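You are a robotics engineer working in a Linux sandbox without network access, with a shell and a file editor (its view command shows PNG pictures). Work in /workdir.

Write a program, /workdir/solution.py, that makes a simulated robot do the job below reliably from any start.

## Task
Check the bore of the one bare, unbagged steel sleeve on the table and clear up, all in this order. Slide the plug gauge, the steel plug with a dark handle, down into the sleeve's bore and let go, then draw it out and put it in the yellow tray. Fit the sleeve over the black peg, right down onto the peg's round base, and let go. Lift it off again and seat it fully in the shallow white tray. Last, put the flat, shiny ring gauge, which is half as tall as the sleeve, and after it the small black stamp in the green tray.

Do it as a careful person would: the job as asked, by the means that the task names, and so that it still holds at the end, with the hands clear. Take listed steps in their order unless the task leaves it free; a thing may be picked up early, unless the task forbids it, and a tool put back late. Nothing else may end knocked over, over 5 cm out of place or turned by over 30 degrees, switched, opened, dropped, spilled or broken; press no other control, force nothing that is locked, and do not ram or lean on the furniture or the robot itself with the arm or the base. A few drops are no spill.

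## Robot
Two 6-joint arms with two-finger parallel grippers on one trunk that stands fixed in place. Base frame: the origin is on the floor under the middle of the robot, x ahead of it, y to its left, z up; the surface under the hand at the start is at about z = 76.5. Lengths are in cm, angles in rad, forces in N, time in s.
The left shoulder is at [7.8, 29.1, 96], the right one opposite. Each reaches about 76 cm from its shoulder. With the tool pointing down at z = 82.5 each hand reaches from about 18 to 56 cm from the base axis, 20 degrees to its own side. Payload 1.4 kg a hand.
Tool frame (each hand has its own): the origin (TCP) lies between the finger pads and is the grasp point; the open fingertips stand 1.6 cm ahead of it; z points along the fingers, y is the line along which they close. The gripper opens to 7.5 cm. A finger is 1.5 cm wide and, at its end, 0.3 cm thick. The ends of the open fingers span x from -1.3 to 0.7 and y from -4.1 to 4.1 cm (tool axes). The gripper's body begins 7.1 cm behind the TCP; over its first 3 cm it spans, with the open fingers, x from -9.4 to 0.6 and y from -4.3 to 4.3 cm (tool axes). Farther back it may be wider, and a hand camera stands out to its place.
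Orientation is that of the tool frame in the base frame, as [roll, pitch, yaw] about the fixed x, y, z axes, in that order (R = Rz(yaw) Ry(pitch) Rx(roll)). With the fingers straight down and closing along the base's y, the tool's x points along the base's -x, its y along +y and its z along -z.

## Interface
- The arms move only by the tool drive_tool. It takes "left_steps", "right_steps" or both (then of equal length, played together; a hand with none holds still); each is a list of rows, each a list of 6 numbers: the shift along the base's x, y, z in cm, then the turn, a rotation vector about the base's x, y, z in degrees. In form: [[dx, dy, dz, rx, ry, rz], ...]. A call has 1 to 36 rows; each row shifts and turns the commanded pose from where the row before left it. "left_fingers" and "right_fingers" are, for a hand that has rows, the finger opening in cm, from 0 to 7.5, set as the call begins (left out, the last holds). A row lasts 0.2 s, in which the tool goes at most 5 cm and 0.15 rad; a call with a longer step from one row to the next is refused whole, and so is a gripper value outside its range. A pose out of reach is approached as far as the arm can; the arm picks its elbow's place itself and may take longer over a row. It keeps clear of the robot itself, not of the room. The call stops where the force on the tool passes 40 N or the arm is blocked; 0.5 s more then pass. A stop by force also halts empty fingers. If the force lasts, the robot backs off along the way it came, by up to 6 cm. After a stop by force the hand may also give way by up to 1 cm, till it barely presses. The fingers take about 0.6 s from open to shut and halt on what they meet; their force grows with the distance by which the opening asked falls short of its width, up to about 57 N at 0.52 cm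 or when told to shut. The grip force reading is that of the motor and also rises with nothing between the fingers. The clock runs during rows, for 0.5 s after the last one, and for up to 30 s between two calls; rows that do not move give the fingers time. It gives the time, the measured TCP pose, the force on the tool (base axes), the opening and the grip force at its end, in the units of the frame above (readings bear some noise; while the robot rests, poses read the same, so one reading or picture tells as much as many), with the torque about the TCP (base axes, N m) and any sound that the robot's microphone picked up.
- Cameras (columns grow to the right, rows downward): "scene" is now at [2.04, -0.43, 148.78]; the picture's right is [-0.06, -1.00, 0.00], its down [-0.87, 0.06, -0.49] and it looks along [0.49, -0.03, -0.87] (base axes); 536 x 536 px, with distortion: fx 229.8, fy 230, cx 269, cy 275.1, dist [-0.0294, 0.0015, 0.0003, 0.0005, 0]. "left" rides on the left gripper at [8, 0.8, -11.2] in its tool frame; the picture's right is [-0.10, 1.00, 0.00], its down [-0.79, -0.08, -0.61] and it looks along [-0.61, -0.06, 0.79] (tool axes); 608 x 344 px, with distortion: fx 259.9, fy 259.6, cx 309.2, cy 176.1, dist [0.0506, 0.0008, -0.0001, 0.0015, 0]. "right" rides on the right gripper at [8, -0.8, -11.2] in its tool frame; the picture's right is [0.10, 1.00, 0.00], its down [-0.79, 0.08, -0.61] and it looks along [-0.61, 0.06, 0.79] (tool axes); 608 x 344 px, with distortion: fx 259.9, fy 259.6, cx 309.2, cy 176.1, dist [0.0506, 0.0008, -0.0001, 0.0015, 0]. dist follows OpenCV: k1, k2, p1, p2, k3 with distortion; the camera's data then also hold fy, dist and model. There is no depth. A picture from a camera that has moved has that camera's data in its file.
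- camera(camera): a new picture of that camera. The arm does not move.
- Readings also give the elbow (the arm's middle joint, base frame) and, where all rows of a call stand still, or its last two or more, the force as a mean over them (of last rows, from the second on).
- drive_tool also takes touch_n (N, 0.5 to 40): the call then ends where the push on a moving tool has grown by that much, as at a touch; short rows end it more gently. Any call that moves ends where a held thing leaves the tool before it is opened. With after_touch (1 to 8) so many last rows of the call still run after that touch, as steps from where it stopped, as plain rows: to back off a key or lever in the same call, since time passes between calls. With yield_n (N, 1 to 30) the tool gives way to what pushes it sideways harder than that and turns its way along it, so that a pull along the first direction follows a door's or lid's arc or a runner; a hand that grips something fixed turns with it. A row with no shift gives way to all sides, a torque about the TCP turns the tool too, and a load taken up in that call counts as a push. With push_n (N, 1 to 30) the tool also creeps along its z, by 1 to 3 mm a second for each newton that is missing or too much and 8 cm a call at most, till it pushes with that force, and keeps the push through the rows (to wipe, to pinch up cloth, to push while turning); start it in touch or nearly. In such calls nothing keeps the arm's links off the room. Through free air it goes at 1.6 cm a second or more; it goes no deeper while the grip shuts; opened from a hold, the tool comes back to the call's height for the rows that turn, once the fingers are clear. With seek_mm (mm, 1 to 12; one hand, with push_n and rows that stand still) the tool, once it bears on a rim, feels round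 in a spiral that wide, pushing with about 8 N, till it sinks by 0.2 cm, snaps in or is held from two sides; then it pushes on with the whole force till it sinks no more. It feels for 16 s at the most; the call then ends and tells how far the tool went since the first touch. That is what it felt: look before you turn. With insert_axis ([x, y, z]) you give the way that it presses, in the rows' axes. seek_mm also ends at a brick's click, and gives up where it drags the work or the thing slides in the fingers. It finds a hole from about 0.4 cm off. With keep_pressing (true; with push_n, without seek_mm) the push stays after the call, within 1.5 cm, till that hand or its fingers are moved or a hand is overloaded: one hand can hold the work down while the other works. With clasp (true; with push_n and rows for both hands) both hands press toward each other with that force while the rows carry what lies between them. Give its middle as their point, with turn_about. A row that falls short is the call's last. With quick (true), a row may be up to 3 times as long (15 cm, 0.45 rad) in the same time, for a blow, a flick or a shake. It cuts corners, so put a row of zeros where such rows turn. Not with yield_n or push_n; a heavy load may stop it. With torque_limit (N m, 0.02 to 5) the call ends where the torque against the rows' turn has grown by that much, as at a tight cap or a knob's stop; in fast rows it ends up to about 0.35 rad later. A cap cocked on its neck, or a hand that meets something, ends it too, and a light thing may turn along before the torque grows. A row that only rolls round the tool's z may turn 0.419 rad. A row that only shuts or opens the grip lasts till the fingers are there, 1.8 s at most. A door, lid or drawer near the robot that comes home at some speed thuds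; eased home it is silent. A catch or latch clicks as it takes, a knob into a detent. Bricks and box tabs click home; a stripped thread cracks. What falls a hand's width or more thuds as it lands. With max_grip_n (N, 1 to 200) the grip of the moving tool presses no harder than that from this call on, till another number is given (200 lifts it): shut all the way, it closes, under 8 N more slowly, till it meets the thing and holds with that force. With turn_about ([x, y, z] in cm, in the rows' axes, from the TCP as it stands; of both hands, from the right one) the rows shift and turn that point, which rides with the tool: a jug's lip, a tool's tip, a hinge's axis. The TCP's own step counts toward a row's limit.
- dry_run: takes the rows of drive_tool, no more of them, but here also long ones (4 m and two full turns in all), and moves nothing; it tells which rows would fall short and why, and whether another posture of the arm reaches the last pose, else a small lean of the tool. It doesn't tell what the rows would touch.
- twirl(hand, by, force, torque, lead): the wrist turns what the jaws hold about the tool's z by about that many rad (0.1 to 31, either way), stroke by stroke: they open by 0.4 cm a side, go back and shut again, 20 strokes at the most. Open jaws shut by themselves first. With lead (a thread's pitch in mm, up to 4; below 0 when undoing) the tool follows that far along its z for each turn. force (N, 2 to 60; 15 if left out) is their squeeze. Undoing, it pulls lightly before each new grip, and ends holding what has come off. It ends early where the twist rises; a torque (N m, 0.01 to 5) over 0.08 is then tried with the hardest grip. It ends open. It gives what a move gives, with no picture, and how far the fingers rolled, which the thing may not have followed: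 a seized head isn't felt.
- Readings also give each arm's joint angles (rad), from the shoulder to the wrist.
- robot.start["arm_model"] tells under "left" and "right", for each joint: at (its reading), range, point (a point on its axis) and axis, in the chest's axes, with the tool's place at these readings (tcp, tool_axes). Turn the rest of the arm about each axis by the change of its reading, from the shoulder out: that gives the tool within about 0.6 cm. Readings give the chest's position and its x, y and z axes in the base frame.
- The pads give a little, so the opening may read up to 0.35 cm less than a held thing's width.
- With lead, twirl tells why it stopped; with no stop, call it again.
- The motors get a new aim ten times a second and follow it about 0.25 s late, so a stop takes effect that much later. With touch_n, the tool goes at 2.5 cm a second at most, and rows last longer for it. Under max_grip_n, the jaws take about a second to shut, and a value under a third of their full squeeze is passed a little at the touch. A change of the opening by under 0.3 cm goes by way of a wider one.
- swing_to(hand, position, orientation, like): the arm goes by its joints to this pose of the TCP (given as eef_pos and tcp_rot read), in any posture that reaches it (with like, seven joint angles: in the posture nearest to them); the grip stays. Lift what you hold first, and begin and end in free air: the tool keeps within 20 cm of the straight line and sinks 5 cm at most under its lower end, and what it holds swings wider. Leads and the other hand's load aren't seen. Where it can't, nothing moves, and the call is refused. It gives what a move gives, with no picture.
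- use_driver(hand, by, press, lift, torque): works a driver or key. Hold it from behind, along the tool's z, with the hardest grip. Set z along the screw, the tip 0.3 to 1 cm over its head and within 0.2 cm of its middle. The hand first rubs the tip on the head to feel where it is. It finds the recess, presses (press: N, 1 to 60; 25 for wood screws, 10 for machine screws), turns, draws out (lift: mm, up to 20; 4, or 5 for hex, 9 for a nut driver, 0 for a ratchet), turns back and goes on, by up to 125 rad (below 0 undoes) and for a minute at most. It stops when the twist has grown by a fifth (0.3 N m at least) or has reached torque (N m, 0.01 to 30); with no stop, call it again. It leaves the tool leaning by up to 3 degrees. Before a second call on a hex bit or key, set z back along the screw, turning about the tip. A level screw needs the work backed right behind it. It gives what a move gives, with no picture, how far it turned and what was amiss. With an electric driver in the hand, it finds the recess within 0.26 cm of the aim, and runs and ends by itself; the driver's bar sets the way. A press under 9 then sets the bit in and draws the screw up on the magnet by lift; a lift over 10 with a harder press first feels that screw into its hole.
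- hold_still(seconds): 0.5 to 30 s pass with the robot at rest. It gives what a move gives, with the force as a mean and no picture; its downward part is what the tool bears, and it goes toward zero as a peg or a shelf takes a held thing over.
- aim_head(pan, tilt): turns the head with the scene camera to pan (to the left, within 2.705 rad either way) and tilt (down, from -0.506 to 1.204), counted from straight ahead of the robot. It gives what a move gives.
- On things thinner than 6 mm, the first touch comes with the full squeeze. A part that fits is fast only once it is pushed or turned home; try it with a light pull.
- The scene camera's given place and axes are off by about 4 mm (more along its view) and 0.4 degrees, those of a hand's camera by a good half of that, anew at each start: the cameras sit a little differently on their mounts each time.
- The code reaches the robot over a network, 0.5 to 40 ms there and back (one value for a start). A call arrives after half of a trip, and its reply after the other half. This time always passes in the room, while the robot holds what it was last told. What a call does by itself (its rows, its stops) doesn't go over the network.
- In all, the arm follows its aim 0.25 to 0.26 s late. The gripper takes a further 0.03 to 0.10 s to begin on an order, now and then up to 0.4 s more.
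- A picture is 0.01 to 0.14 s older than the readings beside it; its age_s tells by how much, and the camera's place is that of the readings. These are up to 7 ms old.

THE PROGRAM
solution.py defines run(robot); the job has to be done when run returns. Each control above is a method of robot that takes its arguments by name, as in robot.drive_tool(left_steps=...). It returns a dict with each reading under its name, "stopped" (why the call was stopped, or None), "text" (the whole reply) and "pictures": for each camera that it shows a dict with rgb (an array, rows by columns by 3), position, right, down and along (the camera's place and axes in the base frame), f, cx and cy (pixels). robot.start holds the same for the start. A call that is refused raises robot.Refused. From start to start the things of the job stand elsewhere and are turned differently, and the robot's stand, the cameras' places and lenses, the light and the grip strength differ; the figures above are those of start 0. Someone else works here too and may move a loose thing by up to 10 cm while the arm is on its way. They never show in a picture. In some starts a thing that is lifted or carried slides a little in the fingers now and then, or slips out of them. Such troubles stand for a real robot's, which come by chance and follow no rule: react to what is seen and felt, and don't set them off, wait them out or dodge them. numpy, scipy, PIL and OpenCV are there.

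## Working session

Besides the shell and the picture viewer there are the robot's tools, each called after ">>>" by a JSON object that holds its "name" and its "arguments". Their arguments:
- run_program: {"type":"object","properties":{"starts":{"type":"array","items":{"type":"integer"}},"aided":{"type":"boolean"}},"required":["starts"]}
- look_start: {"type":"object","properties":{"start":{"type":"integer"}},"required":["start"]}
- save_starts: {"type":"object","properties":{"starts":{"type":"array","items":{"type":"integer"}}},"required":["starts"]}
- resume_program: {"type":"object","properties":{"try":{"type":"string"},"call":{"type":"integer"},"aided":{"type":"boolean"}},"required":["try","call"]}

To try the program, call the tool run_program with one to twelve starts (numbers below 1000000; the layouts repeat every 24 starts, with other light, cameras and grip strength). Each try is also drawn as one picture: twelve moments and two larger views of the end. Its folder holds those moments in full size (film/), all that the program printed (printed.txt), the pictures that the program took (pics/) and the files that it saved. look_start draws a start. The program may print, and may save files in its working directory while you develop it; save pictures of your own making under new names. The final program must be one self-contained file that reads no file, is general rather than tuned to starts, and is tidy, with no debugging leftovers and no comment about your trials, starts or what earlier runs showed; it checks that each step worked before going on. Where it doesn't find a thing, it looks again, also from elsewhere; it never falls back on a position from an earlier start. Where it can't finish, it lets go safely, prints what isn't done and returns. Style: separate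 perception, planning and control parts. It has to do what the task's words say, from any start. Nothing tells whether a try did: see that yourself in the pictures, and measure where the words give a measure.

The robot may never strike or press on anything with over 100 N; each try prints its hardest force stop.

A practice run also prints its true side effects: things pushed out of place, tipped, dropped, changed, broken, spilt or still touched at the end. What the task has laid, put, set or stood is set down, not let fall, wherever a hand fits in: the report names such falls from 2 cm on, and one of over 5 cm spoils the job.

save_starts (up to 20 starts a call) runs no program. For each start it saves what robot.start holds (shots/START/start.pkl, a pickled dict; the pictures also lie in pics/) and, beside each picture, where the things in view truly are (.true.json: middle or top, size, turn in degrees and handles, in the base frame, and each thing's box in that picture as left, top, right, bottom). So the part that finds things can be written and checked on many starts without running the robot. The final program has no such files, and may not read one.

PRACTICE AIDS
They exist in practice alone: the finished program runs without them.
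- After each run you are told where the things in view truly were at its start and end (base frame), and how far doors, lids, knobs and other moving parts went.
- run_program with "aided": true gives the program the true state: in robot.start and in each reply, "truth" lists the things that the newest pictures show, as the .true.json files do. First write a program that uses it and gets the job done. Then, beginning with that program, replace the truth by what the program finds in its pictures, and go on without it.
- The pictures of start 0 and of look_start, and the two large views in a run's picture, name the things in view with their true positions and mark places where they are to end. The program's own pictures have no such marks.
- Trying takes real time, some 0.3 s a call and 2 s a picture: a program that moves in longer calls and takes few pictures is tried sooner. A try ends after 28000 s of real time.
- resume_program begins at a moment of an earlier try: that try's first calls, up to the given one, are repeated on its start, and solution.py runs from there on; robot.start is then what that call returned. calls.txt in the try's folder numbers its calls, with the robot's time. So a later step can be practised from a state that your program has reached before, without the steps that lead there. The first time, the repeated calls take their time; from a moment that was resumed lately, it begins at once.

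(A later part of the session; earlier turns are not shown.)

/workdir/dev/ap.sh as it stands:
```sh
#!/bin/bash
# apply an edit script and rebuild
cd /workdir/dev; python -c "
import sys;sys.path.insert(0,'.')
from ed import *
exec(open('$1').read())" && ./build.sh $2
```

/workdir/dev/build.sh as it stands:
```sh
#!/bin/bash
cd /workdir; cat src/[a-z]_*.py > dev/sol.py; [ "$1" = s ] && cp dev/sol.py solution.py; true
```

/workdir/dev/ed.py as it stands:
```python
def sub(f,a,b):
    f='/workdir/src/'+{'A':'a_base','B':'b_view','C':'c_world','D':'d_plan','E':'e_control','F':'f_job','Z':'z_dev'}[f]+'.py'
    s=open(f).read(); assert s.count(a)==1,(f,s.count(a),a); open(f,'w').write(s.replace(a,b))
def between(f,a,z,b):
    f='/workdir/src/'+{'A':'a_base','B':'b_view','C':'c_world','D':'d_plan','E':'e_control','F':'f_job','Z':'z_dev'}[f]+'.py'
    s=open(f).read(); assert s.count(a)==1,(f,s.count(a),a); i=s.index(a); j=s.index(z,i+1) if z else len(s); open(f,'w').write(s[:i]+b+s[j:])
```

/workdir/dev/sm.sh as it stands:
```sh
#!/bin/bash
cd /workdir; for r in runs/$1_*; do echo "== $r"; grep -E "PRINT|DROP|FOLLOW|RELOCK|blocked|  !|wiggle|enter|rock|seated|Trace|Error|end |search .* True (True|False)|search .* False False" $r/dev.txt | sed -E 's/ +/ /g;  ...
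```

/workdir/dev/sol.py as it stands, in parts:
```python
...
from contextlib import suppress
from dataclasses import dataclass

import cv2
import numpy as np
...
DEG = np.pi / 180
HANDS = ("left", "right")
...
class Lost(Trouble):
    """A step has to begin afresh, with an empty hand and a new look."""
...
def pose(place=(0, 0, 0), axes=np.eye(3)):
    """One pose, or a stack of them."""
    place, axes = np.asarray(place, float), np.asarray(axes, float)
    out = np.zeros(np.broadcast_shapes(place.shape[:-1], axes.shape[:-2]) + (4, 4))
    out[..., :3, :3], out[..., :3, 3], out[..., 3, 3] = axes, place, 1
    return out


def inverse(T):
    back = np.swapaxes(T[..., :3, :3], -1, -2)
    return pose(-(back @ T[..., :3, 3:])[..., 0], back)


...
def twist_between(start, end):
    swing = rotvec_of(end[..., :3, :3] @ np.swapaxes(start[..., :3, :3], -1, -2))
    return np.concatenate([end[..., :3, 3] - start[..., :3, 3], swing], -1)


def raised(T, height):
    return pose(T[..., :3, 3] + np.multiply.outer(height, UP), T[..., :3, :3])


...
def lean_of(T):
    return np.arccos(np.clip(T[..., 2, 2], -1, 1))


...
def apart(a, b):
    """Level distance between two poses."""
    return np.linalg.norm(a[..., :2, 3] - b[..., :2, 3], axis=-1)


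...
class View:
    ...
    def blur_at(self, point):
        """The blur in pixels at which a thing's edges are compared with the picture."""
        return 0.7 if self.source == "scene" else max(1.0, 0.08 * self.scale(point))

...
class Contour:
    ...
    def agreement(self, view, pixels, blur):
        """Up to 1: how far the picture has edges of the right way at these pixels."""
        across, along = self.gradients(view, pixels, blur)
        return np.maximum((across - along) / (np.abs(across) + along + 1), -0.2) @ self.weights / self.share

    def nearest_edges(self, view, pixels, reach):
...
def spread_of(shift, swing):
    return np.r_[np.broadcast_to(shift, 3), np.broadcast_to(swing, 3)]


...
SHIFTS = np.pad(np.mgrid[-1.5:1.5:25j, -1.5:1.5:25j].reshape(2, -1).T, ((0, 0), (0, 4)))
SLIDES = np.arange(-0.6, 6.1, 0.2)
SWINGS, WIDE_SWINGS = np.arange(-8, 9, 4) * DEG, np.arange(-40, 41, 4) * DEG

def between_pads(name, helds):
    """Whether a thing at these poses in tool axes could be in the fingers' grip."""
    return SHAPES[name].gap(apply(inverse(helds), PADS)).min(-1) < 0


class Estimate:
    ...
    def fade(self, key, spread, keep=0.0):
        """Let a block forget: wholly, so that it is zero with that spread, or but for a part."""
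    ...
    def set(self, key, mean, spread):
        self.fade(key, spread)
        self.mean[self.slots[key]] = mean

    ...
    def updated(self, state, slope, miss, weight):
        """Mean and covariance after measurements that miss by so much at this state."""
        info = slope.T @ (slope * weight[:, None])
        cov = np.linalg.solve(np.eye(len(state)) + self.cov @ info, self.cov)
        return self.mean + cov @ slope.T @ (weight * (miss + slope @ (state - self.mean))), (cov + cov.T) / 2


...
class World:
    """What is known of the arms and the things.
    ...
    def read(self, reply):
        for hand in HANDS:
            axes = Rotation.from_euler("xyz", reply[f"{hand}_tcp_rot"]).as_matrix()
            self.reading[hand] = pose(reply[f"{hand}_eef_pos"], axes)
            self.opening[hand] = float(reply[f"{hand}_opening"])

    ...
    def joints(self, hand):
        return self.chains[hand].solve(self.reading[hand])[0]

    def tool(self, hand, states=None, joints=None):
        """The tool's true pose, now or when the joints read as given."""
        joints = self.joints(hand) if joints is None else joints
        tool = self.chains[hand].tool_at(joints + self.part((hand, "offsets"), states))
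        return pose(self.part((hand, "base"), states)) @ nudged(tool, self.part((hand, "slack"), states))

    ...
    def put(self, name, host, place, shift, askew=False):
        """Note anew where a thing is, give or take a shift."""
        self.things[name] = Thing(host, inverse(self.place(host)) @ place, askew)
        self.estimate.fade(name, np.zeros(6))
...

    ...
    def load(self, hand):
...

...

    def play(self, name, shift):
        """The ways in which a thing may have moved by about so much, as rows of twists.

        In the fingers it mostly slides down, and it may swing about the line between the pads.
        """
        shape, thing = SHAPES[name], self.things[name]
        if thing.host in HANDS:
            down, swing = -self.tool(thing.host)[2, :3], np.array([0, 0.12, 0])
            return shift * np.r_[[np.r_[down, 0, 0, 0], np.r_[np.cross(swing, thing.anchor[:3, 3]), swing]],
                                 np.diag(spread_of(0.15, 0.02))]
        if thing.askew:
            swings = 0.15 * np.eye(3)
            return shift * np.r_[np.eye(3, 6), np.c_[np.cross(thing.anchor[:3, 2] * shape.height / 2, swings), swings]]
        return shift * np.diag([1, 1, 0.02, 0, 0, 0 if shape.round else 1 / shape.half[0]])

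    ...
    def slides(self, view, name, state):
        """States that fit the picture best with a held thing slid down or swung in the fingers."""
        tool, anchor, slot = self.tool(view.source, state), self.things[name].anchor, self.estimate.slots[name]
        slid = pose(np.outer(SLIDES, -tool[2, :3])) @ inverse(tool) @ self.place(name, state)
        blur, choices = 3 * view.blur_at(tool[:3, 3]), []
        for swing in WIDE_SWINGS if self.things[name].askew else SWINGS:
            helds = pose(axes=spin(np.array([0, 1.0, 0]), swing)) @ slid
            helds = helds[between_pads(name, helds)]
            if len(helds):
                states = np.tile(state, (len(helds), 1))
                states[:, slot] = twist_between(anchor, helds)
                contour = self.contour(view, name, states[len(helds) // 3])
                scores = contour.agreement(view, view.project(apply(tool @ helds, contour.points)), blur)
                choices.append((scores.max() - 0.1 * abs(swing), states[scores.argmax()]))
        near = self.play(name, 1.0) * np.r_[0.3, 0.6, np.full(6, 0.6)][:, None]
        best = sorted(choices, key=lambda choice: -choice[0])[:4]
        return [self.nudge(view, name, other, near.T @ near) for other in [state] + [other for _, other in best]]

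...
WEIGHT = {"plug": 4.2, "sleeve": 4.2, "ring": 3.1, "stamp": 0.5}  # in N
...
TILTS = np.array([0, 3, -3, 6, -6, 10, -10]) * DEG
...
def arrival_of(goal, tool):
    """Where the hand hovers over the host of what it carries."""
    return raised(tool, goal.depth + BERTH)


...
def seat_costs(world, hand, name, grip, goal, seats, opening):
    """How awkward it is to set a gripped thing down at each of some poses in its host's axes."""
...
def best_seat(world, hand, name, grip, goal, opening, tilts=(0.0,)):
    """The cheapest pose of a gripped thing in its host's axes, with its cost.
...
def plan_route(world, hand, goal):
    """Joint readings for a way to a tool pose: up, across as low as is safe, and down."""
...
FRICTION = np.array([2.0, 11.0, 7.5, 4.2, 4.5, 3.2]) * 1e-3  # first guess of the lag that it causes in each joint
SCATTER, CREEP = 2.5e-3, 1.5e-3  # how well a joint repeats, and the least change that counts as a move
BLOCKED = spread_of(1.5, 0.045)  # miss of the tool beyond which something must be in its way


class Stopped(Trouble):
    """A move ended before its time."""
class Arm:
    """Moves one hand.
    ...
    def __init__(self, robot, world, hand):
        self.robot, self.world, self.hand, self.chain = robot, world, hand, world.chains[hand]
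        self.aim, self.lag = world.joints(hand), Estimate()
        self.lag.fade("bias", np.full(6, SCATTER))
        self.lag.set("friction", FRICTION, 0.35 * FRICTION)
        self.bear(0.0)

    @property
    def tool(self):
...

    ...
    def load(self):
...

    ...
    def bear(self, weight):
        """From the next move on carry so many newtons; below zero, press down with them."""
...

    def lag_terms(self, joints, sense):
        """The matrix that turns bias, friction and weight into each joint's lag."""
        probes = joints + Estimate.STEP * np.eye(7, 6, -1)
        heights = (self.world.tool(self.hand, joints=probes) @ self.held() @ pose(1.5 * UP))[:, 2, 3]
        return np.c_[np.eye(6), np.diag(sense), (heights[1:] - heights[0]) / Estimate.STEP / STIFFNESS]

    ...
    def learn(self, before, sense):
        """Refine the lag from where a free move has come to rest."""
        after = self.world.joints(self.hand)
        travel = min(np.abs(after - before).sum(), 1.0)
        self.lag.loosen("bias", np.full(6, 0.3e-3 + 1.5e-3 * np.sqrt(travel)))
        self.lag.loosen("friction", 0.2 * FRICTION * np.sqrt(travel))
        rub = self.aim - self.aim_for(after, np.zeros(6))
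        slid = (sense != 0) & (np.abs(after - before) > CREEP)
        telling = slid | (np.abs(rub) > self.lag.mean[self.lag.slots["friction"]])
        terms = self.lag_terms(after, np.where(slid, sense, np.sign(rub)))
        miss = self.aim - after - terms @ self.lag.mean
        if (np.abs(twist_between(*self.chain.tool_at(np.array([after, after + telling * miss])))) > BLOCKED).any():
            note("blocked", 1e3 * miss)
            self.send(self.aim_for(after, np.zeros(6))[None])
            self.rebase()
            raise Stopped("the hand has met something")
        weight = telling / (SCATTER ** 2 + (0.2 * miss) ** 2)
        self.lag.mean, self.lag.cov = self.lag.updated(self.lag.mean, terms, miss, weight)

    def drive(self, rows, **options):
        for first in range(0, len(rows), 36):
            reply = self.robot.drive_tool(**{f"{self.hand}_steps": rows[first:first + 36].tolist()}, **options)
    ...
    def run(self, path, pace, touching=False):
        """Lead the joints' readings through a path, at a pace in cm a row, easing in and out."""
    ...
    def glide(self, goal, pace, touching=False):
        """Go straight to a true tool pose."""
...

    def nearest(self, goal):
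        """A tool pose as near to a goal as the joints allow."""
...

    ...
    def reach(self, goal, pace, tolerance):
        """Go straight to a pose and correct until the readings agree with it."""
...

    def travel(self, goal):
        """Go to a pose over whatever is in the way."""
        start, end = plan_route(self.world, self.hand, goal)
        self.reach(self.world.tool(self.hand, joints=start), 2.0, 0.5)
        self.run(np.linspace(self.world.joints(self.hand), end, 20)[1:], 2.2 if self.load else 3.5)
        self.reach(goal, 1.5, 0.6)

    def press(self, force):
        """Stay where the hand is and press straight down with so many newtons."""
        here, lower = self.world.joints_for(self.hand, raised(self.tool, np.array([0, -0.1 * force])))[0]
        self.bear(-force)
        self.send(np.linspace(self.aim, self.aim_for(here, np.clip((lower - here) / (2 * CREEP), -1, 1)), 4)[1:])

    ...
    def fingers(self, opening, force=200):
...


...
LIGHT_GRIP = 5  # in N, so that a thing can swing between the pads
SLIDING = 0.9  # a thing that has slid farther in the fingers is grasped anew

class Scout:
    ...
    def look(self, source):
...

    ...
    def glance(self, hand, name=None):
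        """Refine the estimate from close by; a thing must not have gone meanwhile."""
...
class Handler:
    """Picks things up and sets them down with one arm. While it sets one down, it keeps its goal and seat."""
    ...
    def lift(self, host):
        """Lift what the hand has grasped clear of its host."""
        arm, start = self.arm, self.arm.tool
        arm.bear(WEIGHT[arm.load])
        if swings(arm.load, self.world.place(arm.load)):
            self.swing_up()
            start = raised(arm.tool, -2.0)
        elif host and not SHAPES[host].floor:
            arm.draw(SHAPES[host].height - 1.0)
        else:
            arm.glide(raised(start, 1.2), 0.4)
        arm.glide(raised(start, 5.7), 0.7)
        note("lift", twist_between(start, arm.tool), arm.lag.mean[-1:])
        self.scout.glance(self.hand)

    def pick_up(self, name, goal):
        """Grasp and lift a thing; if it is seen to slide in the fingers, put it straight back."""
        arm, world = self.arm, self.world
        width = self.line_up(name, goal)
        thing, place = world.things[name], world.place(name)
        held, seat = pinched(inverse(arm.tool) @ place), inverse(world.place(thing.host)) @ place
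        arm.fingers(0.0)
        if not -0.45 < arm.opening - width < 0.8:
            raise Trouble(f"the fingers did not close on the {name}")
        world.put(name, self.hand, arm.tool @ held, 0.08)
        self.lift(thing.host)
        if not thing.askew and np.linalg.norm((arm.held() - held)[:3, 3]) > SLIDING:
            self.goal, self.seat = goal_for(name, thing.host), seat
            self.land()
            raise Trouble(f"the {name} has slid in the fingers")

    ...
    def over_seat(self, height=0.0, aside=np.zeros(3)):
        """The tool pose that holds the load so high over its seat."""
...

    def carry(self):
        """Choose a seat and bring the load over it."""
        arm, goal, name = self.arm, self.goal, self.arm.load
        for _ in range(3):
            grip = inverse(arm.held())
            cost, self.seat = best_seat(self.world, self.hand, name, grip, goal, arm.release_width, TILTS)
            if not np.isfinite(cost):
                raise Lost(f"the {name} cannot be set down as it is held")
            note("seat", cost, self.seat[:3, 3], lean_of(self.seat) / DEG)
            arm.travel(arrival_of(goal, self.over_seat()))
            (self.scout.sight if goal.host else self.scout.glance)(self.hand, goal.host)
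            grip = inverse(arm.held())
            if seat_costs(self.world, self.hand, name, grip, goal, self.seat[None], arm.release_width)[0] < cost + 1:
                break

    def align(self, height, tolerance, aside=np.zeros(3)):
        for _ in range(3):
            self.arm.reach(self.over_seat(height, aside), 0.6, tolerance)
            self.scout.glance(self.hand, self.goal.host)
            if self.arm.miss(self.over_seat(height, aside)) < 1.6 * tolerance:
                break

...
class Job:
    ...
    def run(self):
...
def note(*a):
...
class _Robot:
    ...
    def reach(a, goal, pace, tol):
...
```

```bash
cd /workdir/dev; cat > /tmp/e1.py <<'EOF'
# B, E
sub('C', "PADS)).min(-1) < 0\n", "PADS)).min(-1) < 0.35\n")
sub('B', """        return np.maximum((across - along) / (np.abs(across) + along + 1), -0.2) @ self.weights / self.share
""", """        matches = np.maximum((across - along) / (np.abs(across) + along + 1), -0.2)
        return matches @ self.weights / max(self.share, 1e-6)
""")
# A
sub('C', """SLIDES = np.arange(-0.6, 6.1, 0.2)
""", """SLIDES, WIDE_SLIDES = np.arange(-0.6, 6.1, 0.2), np.arange(-6.6, 6.1, 0.2)
""")
sub('C', """        slid = pose(np.outer(SLIDES, -tool[2, :3])) @ inverse(tool) @ self.place(name, state)
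        blur, choices = 3 * view.blur_at(tool[:3, 3]), []
        for swing in WIDE_SWINGS if self.things[name].askew else SWINGS:
""", """        slides, swings = (WIDE_SLIDES, WIDE_SWINGS) if self.things[name].askew else (SLIDES, SWINGS)
        slid = inverse(tool) @ raised(self.place(name, state), -slides)
        blur, choices = 3 * view.blur_at(tool[:3, 3]), []
        for swing in swings:
""")
sub('C', """    def play(self, name, shift):
""", """    def droop(self, name):
        \"\"\"Note that a held thing does not show, and suppose that it has slid down as far as it can.\"\"\"
        hand, place = self.things[name].host, self.place(name)
        slides = SLIDES[between_pads(name, inverse(self.tool(hand)) @ raised(place, -SLIDES))]
        self.put(name, hand, raised(place, -slides.max(initial=0)), 0.3, askew=True)

    def play(self, name, shift):
""")
# C
sub('E', """BLOCKED = spread_of(1.5, 0.045)  # miss of the tool beyond which something must be in its way
""", """BLOCKED = spread_of(1.5, 0.045)  # miss of the tool beyond which something must be in its way
LAG_LIMITS = np.r_[np.full(6, -0.03), np.zeros(6), -np.inf], np.r_[np.full(6, 0.03), 4 * FRICTION, np.inf]
LEG = 3.5  # how far a load is carried between two looks at it
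""")
sub('E', """        self.lag.fade("bias", np.full(6, SCATTER))
        self.lag.set("friction", FRICTION, 0.35 * FRICTION)
        self.bear(0.0)

""", """        self.forget()

""")
sub('E', """    def lag_terms(self, joints, sense):
""", """    def forget(self):
        \"\"\"Go back to the first guess of the lag.\"\"\"
        self.lag.fade("bias", np.full(6, SCATTER))
        self.lag.set("friction", FRICTION, 0.35 * FRICTION)
        self.bear(WEIGHT.get(self.load, 0.0))

    def lag_terms(self, joints, sense):
""")
sub('E', """            note("blocked", 1e3 * miss)
""", """            note("blocked", 1e3 * miss)
            self.forget()
""")
sub('E', """        self.lag.mean, self.lag.cov = self.lag.updated(self.lag.mean, terms, miss, weight)
""", """        mean, self.lag.cov = self.lag.updated(self.lag.mean, terms, miss, weight)
        self.lag.mean = np.clip(mean, *LAG_LIMITS)
        note("CLIP", 1e3 * mean) if (mean != self.lag.mean).any() else None
""")
# D
between('E', "    def travel(self, goal):", "    def press(self, force):", '''    def travel(self, goal, watch=None):
        """Go to a pose over whatever is in the way. Given a watch, go in short legs and call it after each."""
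        start, end = plan_route(self.world, self.hand, goal)
        self.reach(self.world.tool(self.hand, joints=start), 2.0, 0.5)
        path = np.linspace(self.world.joints(self.hand), end, 60)
        if watch:
            places = self.world.tool(self.hand, joints=path) @ self.held()
            for leg in np.array_split(path[1:], 1 + int(apart(places[1:], places[:-1]).sum() / LEG)):
                self.run(leg, 1.5)
                watch()
        else:
            self.run(path[1:], 3.5)
        self.reach(goal, 1.5, 0.6)

''')
sub('F', """        note("lift", twist_between(start, arm.tool), arm.lag.mean[-1:])
        self.scout.glance(self.hand)
""", """        note("lift", twist_between(start, arm.tool), arm.lag.mean[-1:])

    def has_slid(self, held):
        \"\"\"Look whether the load has slid from a pose in the fingers.\"\"\"
        name, (_, seen) = self.arm.load, self.scout.look(self.hand)
        if name not in seen and not self.world.things[name].askew:
            self.world.droop(name)
            raise Lost(f"the {name} does not show in the fingers")
        return np.linalg.norm((self.arm.held() - held)[:3, 3]) > SLIDING
""")
sub('F', """        if not thing.askew and np.linalg.norm((arm.held() - held)[:3, 3]) > SLIDING:
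""", """        if self.has_slid(held) and not thing.askew:
""")
between('F', "    def carry(self):", "    def align(self", '''    def watch(self, held):
        """Stop if the load has slid on its way; for a close fit it then has to be grasped anew."""
        if self.has_slid(held):
            raise (Lost if self.goal.entry else Trouble)(f"the {self.arm.load} has slid in the fingers")

    def carry(self):
        """Choose a seat and bring the load over it."""
        arm, goal, name = self.arm, self.goal, self.arm.load
        for _ in range(3):
            held = arm.held()
            cost, self.seat = best_seat(self.world, self.hand, name, inverse(held), goal, arm.release_width, TILTS)
            if not np.isfinite(cost):
                raise Lost(f"the {name} cannot be set down as it is held")
            note("seat", cost, self.seat[:3, 3], lean_of(self.seat) / DEG)
            arm.travel(arrival_of(goal, self.over_seat()), partial(self.watch, held))
            (self.scout.sight if goal.host else self.scout.glance)(self.hand, goal.host)
            grip = inverse(arm.held())
            if seat_costs(self.world, self.hand, name, grip, goal, self.seat[None], arm.release_width)[0] < cost + 1:
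                break

''')
sub('A', "from dataclasses import dataclass\n", "from dataclasses import dataclass\nfrom functools import partial\n")
sub('F', "SLIDING = 0.9  # a thing that has slid farther in the fingers is grasped anew", "SLIDING = 0.9  # how far a thing may move in the fingers before it counts as slid")
EOF
./ap.sh /tmp/e1.py && OMP_NUM_THREADS=1 python t14.py 35; cat dv.py | head -30
```

```text
114 pitch 25 [43.3 -9.8 88.6] sleeve [46.1 -8.2 77.7] lean 0 held [ 1.71  0.03 11.19] score 0.59 ['peg', 'yellow tray', 'green tray', 'white tray', 'stamp', 'ring', 'sleeve']
118 pitch 25 [45.8 -8.4 83.1] sleeve [46.1 -8.1 77.7] lean 0 held [1.85 0.04 5.04] score 0.60 ['peg', 'yellow tray', 'white tray', 'stamp', 'sleeve']
120 pitch 25 [45.8 -8.3 80. ] sleeve [46.1 -8.1 77.7] lean 0 held [0.63 0.04 2.25] score 0.51 ['peg', 'yellow tray', 'white tray', 'stamp', 'sleeve']
127 pitch 27 [46.6 -7.9 86. ] sleeve [46.3 -8.  81.1] lean 2 held [2.53 0.02 4.25] score 0.60 ['peg', 'yellow tray', 'green tray', 'white tray', 'stamp', 'sleeve']
131 pitch 25 [56.8 -9.6 83.3] sleeve [56.3 -9.7 78.4] lean 1 held [2.51 0.01 4.19] score 0.55 ['white tray', 'stamp', 'sleeve']
136 pitch 40 [56.6 -3.7 84. ] sleeve [57.4 -3.8 79.2] lean 15 held [2.53 0.01 4.16] score 0.54 ['white tray', 'sleeve']
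141 pitch 42 [57.  -3.9 82.1] sleeve [57.5 -3.8 77.2] lean 9 held [2.87 0.1  3.94] score 0.51 ['white tray', 'sleeve']
145 pitch 41 [56.7 -4.1 82. ] sleeve [57.2 -4.  77.2] lean 8 held [2.87 0.1  3.94] score 0.51 ['white tray', 'sleeve']
150 pitch 44 [57.1 -4.  81.5] sleeve [57.4 -3.9 76.7] lean 1 held [3.17 0.08 3.67] score 0.52 ['white tray', 'sleeve']
154 pitch 28 [57.5 -4.  81.7] sleeve [57.  -3.7 76.9] lean 3 held [2.76 0.07 3.98] score 0.53 ['white tray', 'sleeve']
157 pitch 29 [57.6 -4.2 82.4] sleeve [57.2 -4.  77.6] lean 1 held [2.77 0.06 3.95] score 0.55 ['white tray', 'sleeve']
161 pitch 30 [57.8 -4.1 81.7] sleeve [57.3 -3.9 76.9] lean 1 held [2.79 0.06 3.95] score 0.49 ['white tray', 'sleeve']
import sys;sys.path.insert(0,'/workdir/dev')
import pickle,json,time,numpy as np,cv2
from sol import *
import sol
np.set_printoptions(suppress=True,linewidth=220,precision=2)
NAMES={'bare steel sleeve':'sleeve','plug gauge':'plug','black bore gauge peg':'peg','30 mm ring gauge':'ring','pre-inked inspection stamp':'stamp','yellow sample tray':'yellow tray','green bore-ok tray':'green tray','white to-measure tray':'white tray'}
def truth(things,out=None):
    out={} if out is None else out
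    for x in things:
        if x['name'] in NAMES and 'centre' in x: out[NAMES[x['name']]]=standing(x['centre'][0],x['centre'][1],x['yaw']*DEG,x['foot_top_z'][0])
    return out
def tool_of(o,h): return pose(o[h+'_eef_pos'],Rotation.from_euler('xyz',o[h+'_tcp_rot']).as_matrix())
def draw(view,items,K=2,g=.7):
    im=(255*(view.lens['rgb'][:,:,::-1]/255)**g).astype(np.uint8);im=cv2.resize(im,None,fx=K,fy=K,interpolation=cv2.INTER_CUBIC)
    for c,T,col in items:
        for u in view.project(apply(T,c.points)):
            cv2.circle(im,tuple(np.round(((u+.5)*K-.5)*8).astype(int)),7,col,-1,cv2.LINE_AA,3)
    return im
def overlay(w,view,seen,K=1.4):
    items=[(w.contour(view,n,None),w.place(n),(0,0,255) if n in seen else (255,255,0)) for n in w.things];h=view.source
    if h in HANDS and not w.load(h):
        for side,so in FINGERS.items():
            T=w.tool(h)@pose([0,side*w.opening[h]/2,0]);c=contour_of(view,so,(),T);items.append((c.only(c.points[:,2]>-2),T,(0,255,0)))
    return draw(view,items,K)
def grid(ims,cols,out):
    H=max(i.shape[0] for i in ims);W=max(i.shape[1] for i in ims)
    ims=[cv2.copyMakeBorder(i,0,H-i.shape[0],0,W-i.shape[1],0) for i in ims]
    while len(ims)%cols: ims.append(ims[0]*0)
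    cv2.imwrite(out,np.vstack([np.hstack(ims[i:i+cols]) for i in range(0,len(ims),cols)]))
```

```bash
cd /workdir/dev; cat > late.py <<'EOF'


# ---- practice harness: slides on the way, and loads that do not show ----
_D = {'done': set(), 'rng': None}
_pick_up, _fingers, _travel, _slid, _obs, _follow, _release = Handler.pick_up, Arm.fingers, Arm.travel, Handler.has_slid, World.observe, World.follow, World.release
def _h_pick_up(h, name, goal):
    w = h.world
    if _D['rng'] is None: _D['rng'] = np.random.default_rng(int(abs(w.reading['left'][0, 3] + w.reading['right'][1, 3]) * 1e3))
    key = (name, goal.host); _D['mode'] = None
    if key not in _D['done']:
        _D['done'].add(key); _D['mode'] = str(_D['rng'].choice(['late', 'late', 'late', 'false', 'blind', 'none'] if name != 'ring' else ['false', 'none'])); _D['name'] = name
    _pick_up(h, name, goal)
def _h_fingers(a, opening, force=200):
    if opening == 0 and _D.get('mode') in ('late', 'blind', 'false'):
        mode = _D.pop('mode'); up = {'plug': _D['rng'].uniform(1.5, 4.8), 'sleeve': _D['rng'].uniform(1.2, 2.0), 'stamp': _D['rng'].uniform(1.2, 2.8), 'ring': 0}[_D['name']]
        note('DROP', mode, _D['name'], float(up)); before = a.tool
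        if mode != 'false': a.glide(raised(a.tool, up), .5)
        _D[mode] = a.tool[2, 3] - before[2, 3] + 1e-3
        if mode != 'false':
            _fingers(a, opening, force); _D['shift'] = True; return
    _fingers(a, opening, force)
def _h_slid(h, held):
    if 'late' in _D: return False
    return _slid(h, held)
def _h_travel(a, goal, watch=None):
    if watch and 'late' in _D:
        up = _D.pop('late'); start, end = plan_route(a.world, a.hand, goal)
        f = _D['rng'].uniform(.2, .8); mid = a.world.tool(a.hand, joints=start + f * (end - start))
        a.glide(a.nearest(raised(a.world.tool(a.hand, joints=start), up)), 1.)
        a.glide(a.nearest(raised(mid, up)), 1.5)
        a.glide(mid, 2., touching=True)
    _travel(a, goal, watch)
def _h_obs(w, source, picture):
    v, seen = _obs(w, source, picture); load = w.load(source) if source in HANDS else None
    if load and ('blind' in _D or _D.pop('false', None)): seen = [n for n in seen if n != load]
    return v, seen
def _h_follow(w, view, name, state):
    return state if 'blind' in _D and w.things[name].host in HANDS else _follow(w, view, name, state)
def _h_release(w, *a):
    for k in ('blind', 'late', 'false'): _D.pop(k, None)
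    _release(w, *a)
Handler.pick_up, Arm.fingers, Arm.travel, Handler.has_slid, World.observe, World.follow, World.release = _h_pick_up, _h_fingers, _h_travel, _h_slid, _h_obs, _h_follow, _h_release
EOF
cat sol.py late.py > ../solution.py; python -m py_compile ../solution.py; grep -n "_D\['up'\]\|held" slide.py; sed -i 's/RELOCK|blocked/RELOCK|CLIP|blocked/' sm.sh
```

```text
17:        a.glide(raised(a.tool, up), .5); _D['up'] = a.tool[2, 3] - before[2, 3]
```

```bash
cd /workdir/dev; python - <<'EOF'
s=open('late.py').read()
a="""        f = _D['rng'].uniform(.2, .8); mid = a.world.tool(a.hand, joints=start + f * (end - start))
        a.glide(a.nearest(raised(a.world.tool(a.hand, joints=start), up)), 1.)
"""
b="""        f = _D['rng'].uniform(.2, .8); mid = raised(a.world.tool(a.hand, joints=start + f * (end - start)), -up * (1 - f))
        a.glide(a.nearest(raised(a.world.tool(a.hand, joints=start), .7)), 1.)
"""
assert a in s; open('late.py','w').write(s.replace(a,b))
EOF
cat sol.py late.py > ../solution.py
```

```text
(no output)
```

>>> {"name": "run_program", "arguments": {"starts": [2,5,8,11,14,17]}}

```text
start 2: the program ran to its end; ended at 689 s after 482 calls; force stops 0; side effects: none; picture: runs/027_start2/film.png
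truly, at the start (base frame, cm): plug gauge middle [40.7, -27.9, 82.0], turned 168.0 degrees; sleeve's bore top [39.4, -11.0, 76.5], turned -171.0 degrees; yellow sample tray top [53.7, -33.7, 76.7], turned 106.0 degrees; bare steel sleeve middle [39.4, -11.0, 78.2], turned -171.0 degrees; base of the gauge peg top [51.0, -8.0, 77.6], turned 90.0 degrees; white to-measure tray top [62.0, -6.5, 76.8], turned 90.0 degrees; 30 mm ring gauge middle [37.5, 29.3, 77.4], turned 88.0 degrees; green bore-ok tray top [51.1, 15.1, 76.7], turned -5.0 degrees; pre-inked inspection stamp middle [39.2, -0.7, 79.9], turned -166.0 degrees; lid middle [50.0, -72.0, 101.3], turned 90.0 degrees; green bore-ok tray middle [51.1, 15.1, 78.2], turned -5.0 degrees; green water bottle middle [50.0, -72.0, 89.1], turned 90.0 degrees; yellow sample tray middle [53.7, -33.7, 78.2], turned 106.0 degrees
truly, at the end (base frame, cm): plug gauge middle [52.7, -29.4, 82.4], turned 172.0 degrees; sleeve's bore top [62.3, -9.2, 76.9], turned -178.0 degrees; yellow sample tray top [53.7, -33.7, 76.7], turned 106.0 degrees; bare steel sleeve middle [62.3, -9.2, 78.6], turned -178.0 degrees; base of the gauge peg top [51.0, -7.9, 77.6], turned 91.0 degrees; white to-measure tray top [62.0, -6.5, 76.8], turned 90.0 degrees; 30 mm ring gauge middle [47.0, 15.5, 77.8], turned 18.0 degrees; green bore-ok tray top [51.1, 15.1, 76.7], turned -5.0 degrees; pre-inked inspection stamp middle [55.5, 14.7, 80.3], turned -95.0 degrees; green water bottle middle [50.0, -72.0, 89.1], turned 90.0 degrees
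Trying to slide the plug gauge into the sleeve: the plug does not show in the fingers.
Trying to put the plug gauge in the yellow tray: the plug has slid in the fingers.
Trying to fit the sleeve over the peg: the sleeve has slid in the fingers.
Trying to seat the sleeve in the white tray: the sleeve has slid in the fingers.
Trying to put the ring gauge in the green tray: the ring has slipped out of the fingers.
Trying to put the stamp in the green tray: the stamp does not show in the fingers.
Trying to seat the sleeve in the white tray: the sleeve is not where it was.

start 5: the program ran to its end; ended at 596 s after 424 calls; force stops 0; side effects: none; picture: runs/027_start5/film.png
truly, at the start (base frame, cm): plug gauge middle [29.5, -13.5, 82.0], turned -172.0 degrees; sleeve's bore top [29.0, -4.0, 76.5], turned 151.0 degrees; yellow sample tray top [38.4, -26.6, 76.7], turned -3.0 degrees; bare steel sleeve middle [29.0, -4.0, 78.2], turned 151.0 degrees; base of the gauge peg top [46.0, -8.0, 77.6], turned 90.0 degrees; white to-measure tray top [57.0, -6.5, 76.8], turned 90.0 degrees; 30 mm ring gauge middle [31.5, 32.5, 77.4], turned -101.0 degrees; green bore-ok tray top [48.9, 31.8, 76.7], turned 88.0 degrees; pre-inked inspection stamp middle [30.3, 14.3, 79.9], turned -103.0 degrees; yellow sample tray middle [38.4, -26.6, 78.2], turned -3.0 degrees; black bore gauge peg middle [46.0, -8.0, 79.4], turned 90.0 degrees; bagged steel sleeve middle [65.3, -34.5, 78.3], turned 34.0 degrees; bagged steel sleeve middle [66.3, -26.5, 78.3], turned 112.0 degrees; bagged steel sleeve middle [64.0, -42.5, 78.3], turned 53.0 degrees; bagged steel sleeve middle [66.3, -18.9, 78.3], turned -172.0 degrees; white to-measure tray middle [57.0, -6.5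, 77.5], turned 90.0 degrees
truly, at the end (base frame, cm): plug gauge middle [34.1, -26.3, 82.4], turned -142.0 degrees; sleeve's bore top [57.5, -9.1, 76.9], turned 128.0 degrees; yellow sample tray top [38.4, -26.6, 76.7], turned -3.0 degrees; bare steel sleeve middle [57.5, -9.1, 78.6], turned 128.0 degrees; base of the gauge peg top [46.0, -8.0, 77.6], turned 90.0 degrees; white to-measure tray top [57.0, -6.5, 76.8], turned 90.0 degrees; 30 mm ring gauge middle [48.8, 28.7, 77.8], turned -109.0 degrees; green bore-ok tray top [48.9, 31.8, 76.7], turned 88.0 degrees; pre-inked inspection stamp middle [48.9, 36.4, 80.3], turned -2.0 degrees; green water bottle middle [45.0, -72.0, 89.1], turned 90.0 degrees; yellow sample tray middle [38.4, -26.6, 78.2], turned -3.0 degrees
Trying to slide the plug gauge into the sleeve: the plug has slid in the fingers.
Trying to put the plug gauge in the yellow tray: the plug has slipped out of the fingers.
Trying to seat the sleeve in the white tray: the sleeve does not show in the fingers.
Trying to put the ring gauge in the green tray: the ring does not show in the fingers.
Trying to put the ring gauge in the green tray: the ring has slipped out of the fingers.
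Trying to put the stamp in the green tray: the stamp does not show in the fingers.

start 8: the program ran to its end; ended at 642 s after 458 calls; force stops 0; side effects: none; picture: runs/027_start8/film.png
truly, at the start (base frame, cm): plug gauge middle [48.1, 4.7, 82.0], turned 153.0 degrees; sleeve's bore top [37.7, 14.5, 76.5], turned -145.0 degrees; yellow sample tray top [58.7, 16.3, 76.7], turned 135.0 degrees; bare steel sleeve middle [37.7, 14.5, 78.2], turned -145.0 degrees; base of the gauge peg top [45.3, 26.9, 77.6], turned 135.0 degrees; white to-measure tray top [52.0, 35.7, 76.8], turned 135.0 degrees; 30 mm ring gauge middle [3.3, 53.8, 77.4], turned 175.0 degrees; green bore-ok tray top [27.0, 49.6, 76.7], turned -43.0 degrees; pre-inked inspection stamp middle [25.0, 35.2, 79.9], turned -131.0 degrees; green bore-ok tray middle [27.0, 49.6, 78.2], turned -43.0 degrees; black bore gauge peg middle [45.3, 26.9, 79.4], turned 135.0 degrees; white to-measure tray middle [52.0, 35.7, 77.5], turned 135.0 degrees; bagged steel sleeve middle [35.7, 65.4, 78.5], turned 175.0 degrees; yellow sample tray middle [58.7, 16.3, 78.2], turned 135.0 degrees
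truly, at the end (base frame, cm): plug gauge middle [58.7, 16.2, 82.4], turned 163.0 degrees; sleeve's bore top [50.4, 37.7, 76.9], turned -37.0 degrees; yellow sample tray top [58.7, 16.3, 76.7], turned 135.0 degrees; bare steel sleeve middle [50.4, 37.7, 78.6], turned -37.0 degrees; base of the gauge peg top [45.2, 26.9, 77.6], turned 134.0 degrees; white to-measure tray top [52.0, 35.7, 76.8], turned 135.0 degrees; 30 mm ring gauge middle [24.6, 51.6, 77.8], turned 95.0 degrees; green bore-ok tray top [27.0, 49.6, 76.7], turned -43.0 degrees; pre-inked inspection stamp middle [30.3, 46.5, 80.3], turned -124.0 degrees; green bore-ok tray middle [27.0, 49.6, 78.2], turned -43.0 degrees; bagged steel sleeve middle [35.7, 65.4, 78.5], turned 175.0 degrees; milky bag middle [34.5, 66.8, 76.7]; milky bag middle [35.4, 66.3, 76.6]; light blue rag middle [15.0, 80.4, 77.4], its own corners [[20.2, 82.3, 76.8], [13.6, 91.8, 76.8], [3.6, 80.1, 76.8], [14.1, 68.2, 76.9]], 79% lying open
Trying to slide the plug gauge into the sleeve: the plug has slid in the fingers.
Trying to put the plug gauge in the yellow tray: the plug does not show in the fingers.
Trying to fit the sleeve over the peg: the sleeve has slid in the fingers.
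Trying to seat the sleeve in the white tray: the sleeve has slid in the fingers.
Trying to put the ring gauge in the green tray: the ring does not show in the fingers.
Trying to put the stamp in the green tray: the stamp does not show in the fingers.
Trying to put the stamp in the green tray: the stamp does not go right down.
Trying to put the stamp in the green tray: the stamp has slid in the fingers.

start 11: the program ran to its end; ended at 520 s after 377 calls; force stops 0; side effects: none; picture: runs/027_start11/film.png
truly, at the start (base frame, cm): plug gauge middle [46.8, -24.7, 82.0], turned -78.0 degrees; sleeve's bore top [43.5, -1.4, 76.5], turned -83.0 degrees; yellow sample tray top [58.0, -25.0, 76.7], turned 90.0 degrees; bare steel sleeve middle [43.5, -1.4, 78.2], turned -83.0 degrees; base of the gauge peg top [56.0, -8.0, 77.6], turned 90.0 degrees; white to-measure tray top [67.0, -6.5, 76.8], turned 90.0 degrees; 30 mm ring gauge middle [44.7, 31.0, 77.4], turned -110.0 degrees; green bore-ok tray top [59.0, 22.0, 76.7], turned 90.0 degrees; pre-inked inspection stamp middle [51.9, 4.1, 79.9], turned 53.0 degrees; yellow sample tray middle [58.0, -25.0, 78.2], turned 90.0 degrees; black bore gauge peg middle [56.0, -8.0, 79.4], turned 90.0 degrees; bagged steel sleeve middle [75.3, -34.5, 78.3], turned 34.0 degrees; white to-measure tray middle [67.0, -6.5, 77.5], turned 90.0 degrees; bagged steel sleeve middle [74.0, -42.5, 78.3], turned 53.0 degrees; bagged steel sleeve middle [76.3, -26.5, 78.3], turned 112.0 degrees; bagged steel sleeve middle [76.3, -18.9, 78.3], turned -172.0 degrees
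truly, at the end (base frame, cm): plug gauge middle [58.1, -29.5, 82.4], turned -79.0 degrees; sleeve's bore top [67.3, -10.4, 76.9], turned -75.0 degrees; yellow sample tray top [58.0, -25.0, 76.7], turned 90.0 degrees; bare steel sleeve middle [67.3, -10.4, 78.6], turned -75.0 degrees; base of the gauge peg top [56.0, -8.0, 77.6], turned 90.0 degrees; white to-measure tray top [67.0, -6.5, 76.8], turned 90.0 degrees; 30 mm ring gauge middle [59.1, 25.2, 77.8], turned -101.0 degrees; green bore-ok tray top [59.0, 22.0, 76.7], turned 90.0 degrees; pre-inked inspection stamp middle [58.9, 17.8, 80.3], turned 32.0 degrees; lid middle [55.0, -72.0, 101.3], turned 90.0 degrees
Trying to slide the plug gauge into the sleeve: the plug has slid in the fingers.
Trying to put the plug gauge in the yellow tray: the plug does not show in the fingers.
Trying to put the plug gauge in the yellow tray: the plug has slid in the fingers.
Trying to fit the sleeve over the peg: the sleeve has slid in the fingers.
Trying to put the ring gauge in the green tray: the ring does not show in the fingers.

start 14: the program ran to its end; ended at 503 s after 365 calls; force stops 0; side effects: none; picture: runs/027_start14/film.png
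truly, at the start (base frame, cm): plug gauge middle [27.4, -16.6, 82.0], turned -19.0 degrees; sleeve's bore top [35.6, -5.9, 76.5], turned -177.0 degrees; yellow sample tray top [43.8, -28.9, 76.7], turned -108.0 degrees; bare steel sleeve middle [35.6, -5.9, 78.2], turned -177.0 degrees; base of the gauge peg top [46.0, -8.0, 77.6], turned 90.0 degrees; white to-measure tray top [57.0, -6.5, 76.8], turned 90.0 degrees; 30 mm ring gauge middle [36.0, 20.8, 77.4], turned 153.0 degrees; pre-inked inspection stamp middle [28.3, 11.3, 79.9], turned 111.0 degrees; yellow sample tray middle [43.8, -28.9, 78.2], turned -108.0 degrees; black bore gauge peg middle [46.0, -8.0, 79.4], turned 90.0 degrees; bagged steel sleeve middle [65.3, -34.5, 78.3], turned 34.0 degrees; bagged steel sleeve middle [66.3, -26.5, 78.3], turned 112.0 degrees; bagged steel sleeve middle [64.0, -42.5, 78.3], turned 53.0 degrees; bagged steel sleeve middle [66.3, -18.9, 78.3], turned -172.0 degrees; white to-measure tray middle [57.0, -6.5, 77.5], turned 90.0 degrees; bagged steel sleeve middle [72.5, -30.5, 78.3], turned -129.0 degrees
truly, at the end (base frame, cm): plug gauge middle [42.4, -33.2, 82.4], turned 4.0 degrees; sleeve's bore top [57.6, -9.0, 76.9], turned 175.0 degrees; yellow sample tray top [43.8, -28.9, 76.7], turned -108.0 degrees; bare steel sleeve middle [57.6, -9.0, 78.6], turned 175.0 degrees; base of the gauge peg top [46.0, -8.0, 77.6], turned 90.0 degrees; white to-measure tray top [57.0, -6.5, 76.8], turned 90.0 degrees; 30 mm ring gauge middle [49.6, 22.4, 77.8], turned 153.0 degrees; green bore-ok tray top [48.9, 19.2, 76.7], turned -97.0 degrees; pre-inked inspection stamp middle [48.3, 14.7, 80.3], turned 174.0 degrees; lid middle [45.0, -72.0, 101.3], turned 90.0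 degrees; green water bottle middle [45.0, -72.0, 89.1], turned 90.0 degrees; yellow sample tray middle [43.8, -28.9, 78.2], turned -108.0 degrees
Trying to slide the plug gauge into the sleeve: the plug has slid in the fingers.
Trying to put the plug gauge in the yellow tray: the plug has slid in the fingers.
Trying to fit the sleeve over the peg: the sleeve does not show in the fingers.
Trying to fit the sleeve over the peg: the sleeve has slid in the fingers.
Trying to put the ring gauge in the green tray: the ring does not show in the fingers.
Trying to put the stamp in the green tray: the stamp has slid in the fingers.

start 17: the program ran to its end; ended at 518 s after 368 calls; force stops 0; side effects: none; picture: runs/027_start17/film.png
truly, at the start (base frame, cm): plug gauge middle [39.0, -11.5, 82.0], turned -110.0 degrees; sleeve's bore top [45.2, 4.5, 76.5], turned -179.0 degrees; yellow sample tray top [49.4, -28.7, 76.7], turned -85.0 degrees; bare steel sleeve middle [45.2, 4.5, 78.2], turned -179.0 degrees; base of the gauge peg top [51.0, -8.0, 77.6], turned 90.0 degrees; white to-measure tray top [62.0, -6.5, 76.8], turned 90.0 degrees; 30 mm ring gauge middle [43.3, 38.0, 77.4], turned 1.0 degrees; green bore-ok tray top [52.5, 22.8, 76.7], turned 106.0 degrees; pre-inked inspection stamp middle [38.9, 20.4, 79.9], turned -147.0 degrees; green bore-ok tray middle [52.5, 22.8, 78.2], turned 106.0 degrees; lid middle [50.0, -72.0, 101.3], turned 90.0 degrees; yellow sample tray middle [49.4, -28.7, 78.2], turned -85.0 degrees; green water bottle middle [50.0, -72.0, 89.1], turned 90.0 degrees; black bore gauge peg middle [51.0, -8.0, 79.4], turned 90.0 degrees
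truly, at the end (base frame, cm): plug gauge middle [49.6, -30.2, 82.4], turned -136.0 degrees; sleeve's bore top [62.4, -7.6, 76.9], turned -176.0 degrees; yellow sample tray top [49.4, -28.7, 76.7], turned -85.0 degrees; bare steel sleeve middle [62.4, -7.6, 78.6], turned -176.0 degrees; base of the gauge peg top [51.0, -8.0, 77.6], turned 90.0 degrees; white to-measure tray top [62.0, -6.5, 76.8], turned 90.0 degrees; 30 mm ring gauge middle [51.5, 25.9, 77.8], turned -12.0 degrees; green bore-ok tray top [52.5, 22.8, 76.7], turned 106.0 degrees; pre-inked inspection stamp middle [53.1, 19.8, 80.3], turned -163.0 degrees; green water bottle middle [50.0, -72.0, 89.1], turned 90.0 degrees
Trying to slide the plug gauge into the sleeve: the plug does not show in the fingers.
Trying to put the plug gauge in the yellow tray: the plug does not show in the fingers.
Trying to fit the sleeve over the peg: the sleeve has slid in the fingers.
Trying to put the stamp in the green tray: the stamp has slid in the fingers.
```

```bash
cd /workdir; for r in runs/027_*; do echo "== $r"; grep -E "PRINT|DROP|blocked|CLIP|  !|Trace|Error|RELOCK" $r/dev.txt | sed -E 's/ +/ /g' | cut -c1-170; done
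```

```text
== runs/027_start11
[16] DROP late plug 2.90
[25] PRINT Trying to slide the plug gauge into the sleeve: the plug has slid in the fingers.
[97] DROP false plug 2.85
[102] PRINT Trying to put the plug gauge in the yellow tray: the plug does not show in the fingers.
[110] PRINT Trying to put the plug gauge in the yellow tray: the plug has slid in the fingers.
[154] DROP late sleeve 1.40
[165] PRINT Trying to fit the sleeve over the peg: the sleeve has slid in the fingers.
[281] DROP false ring 0.00
[285] PRINT Trying to put the ring gauge in the green tray: the ring does not show in the fingers.
== runs/027_start14
[14] DROP late plug 2.09
[23] PRINT Trying to slide the plug gauge into the sleeve: the plug has slid in the fingers.
[89] DROP late plug 2.93
[99] PRINT Trying to put the plug gauge in the yellow tray: the plug has slid in the fingers.
[136] DROP blind sleeve 1.86
[141] PRINT Trying to fit the sleeve over the peg: the sleeve does not show in the fingers.
[186] PRINT Trying to fit the sleeve over the peg: the sleeve has slid in the fingers.
[268] DROP false ring 0.00
[272] PRINT Trying to put the ring gauge in the green tray: the ring does not show in the fingers.
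[331] DROP late stamp 1.40
[340] PRINT Trying to put the stamp in the green tray: the stamp has slid in the fingers.
== runs/027_start17
[14] DROP false plug 2.59
[18] PRINT Trying to slide the plug gauge into the sleeve: the plug does not show in the fingers.
[89] DROP blind plug 3.23
[97] PRINT Trying to put the plug gauge in the yellow tray: the plug does not show in the fingers.
[180] DROP late sleeve 1.31
[189] PRINT Trying to fit the sleeve over the peg: the sleeve has slid in the fingers.
[339] DROP late stamp 1.45
[348] PRINT Trying to put the stamp in the green tray: the stamp has slid in the fingers.
== runs/027_start2
[17] DROP blind plug 3.94
[22] PRINT Trying to slide the plug gauge into the sleeve: the plug does not show in the fingers.
[85] DROP late plug 4.34
[95] PRINT Trying to put the plug gauge in the yellow tray: the plug has slid in the fingers.
[129] DROP late sleeve 1.64
[138] PRINT Trying to fit the sleeve over the peg: the sleeve has slid in the fingers.
[214] DROP late sleeve 1.43
[226] PRINT Trying to seat the sleeve in the white tray: the sleeve has slid in the fingers.
[254] DROP false ring 0.00
[257] ! drive_tool stopped in row 8 (left hand): the held thing left the tool; the commanded pose is now the measured one ['stopped in row 8 (left hand): the held thing l
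[257] PRINT Trying to put the ring gauge in the green tray: the ring has slipped out of the fingers.
[307] DROP false stamp 2.63
[311] PRINT Trying to put the stamp in the green tray: the stamp does not show in the fingers.
[322] RELOCK 0.39 0.31
[324] RELOCK 0.40 0.35
[327] RELOCK 0.34 0.31
[378] PRINT Trying to seat the sleeve in the white tray: the sleeve is not where it was.
== runs/027_start5
[15] DROP late plug 1.83
[24] PRINT Trying to slide the plug gauge into the sleeve: the plug has slid in the fingers.
[98] ! drive_tool stopped in row 4 (right hand): the held thing left the tool; the commanded pose is now the measured one ['stopped in row 4 (right hand): the held thing 
[98] PRINT Trying to put the plug gauge in the yellow tray: the plug has slipped out of the fingers.
[188] DROP blind sleeve 1.31
[195] PRINT Trying to seat the sleeve in the white tray: the sleeve does not show in the fingers.
[273] DROP false ring 0.00
[277] PRINT Trying to put the ring gauge in the green tray: the ring does not show in the fingers.
[310] ! drive_tool stopped in row 4 (left hand): the held thing left the tool; the commanded pose is now the measured one ['stopped in row 4 (left hand): the held thing l
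[310] PRINT Trying to put the ring gauge in the green tray: the ring has slipped out of the fingers.
[355] DROP blind stamp 1.32
[360] PRINT Trying to put the stamp in the green tray: the stamp does not show in the fingers.
== runs/027_start8
[21] DROP late plug 3.09
[30] PRINT Trying to slide the plug gauge into the sleeve: the plug has slid in the fingers.
[101] DROP false plug 2.84
[107] PRINT Trying to put the plug gauge in the yellow tray: the plug does not show in the fingers.
[180] DROP late sleeve 1.36
[190] PRINT Trying to fit the sleeve over the peg: the sleeve has slid in the fingers.
[257] DROP late sleeve 1.93
[269] PRINT Trying to seat the sleeve in the white tray: the sleeve has slid in the fingers.
[294] DROP false ring 0.00
[298] PRINT Trying to put the ring gauge in the green tray: the ring does not show in the fingers.
[309] RELOCK 0.41 0.33
[312] RELOCK 0.39 0.32
[363] DROP false stamp 2.40
[367] PRINT Trying to put the stamp in the green tray: the stamp does not show in the fingers.
[387] PRINT Trying to put the stamp in the green tray: the stamp does not go right down.
[399] PRINT Trying to put the stamp in the green tray: the stamp has slid in the fingers.
```

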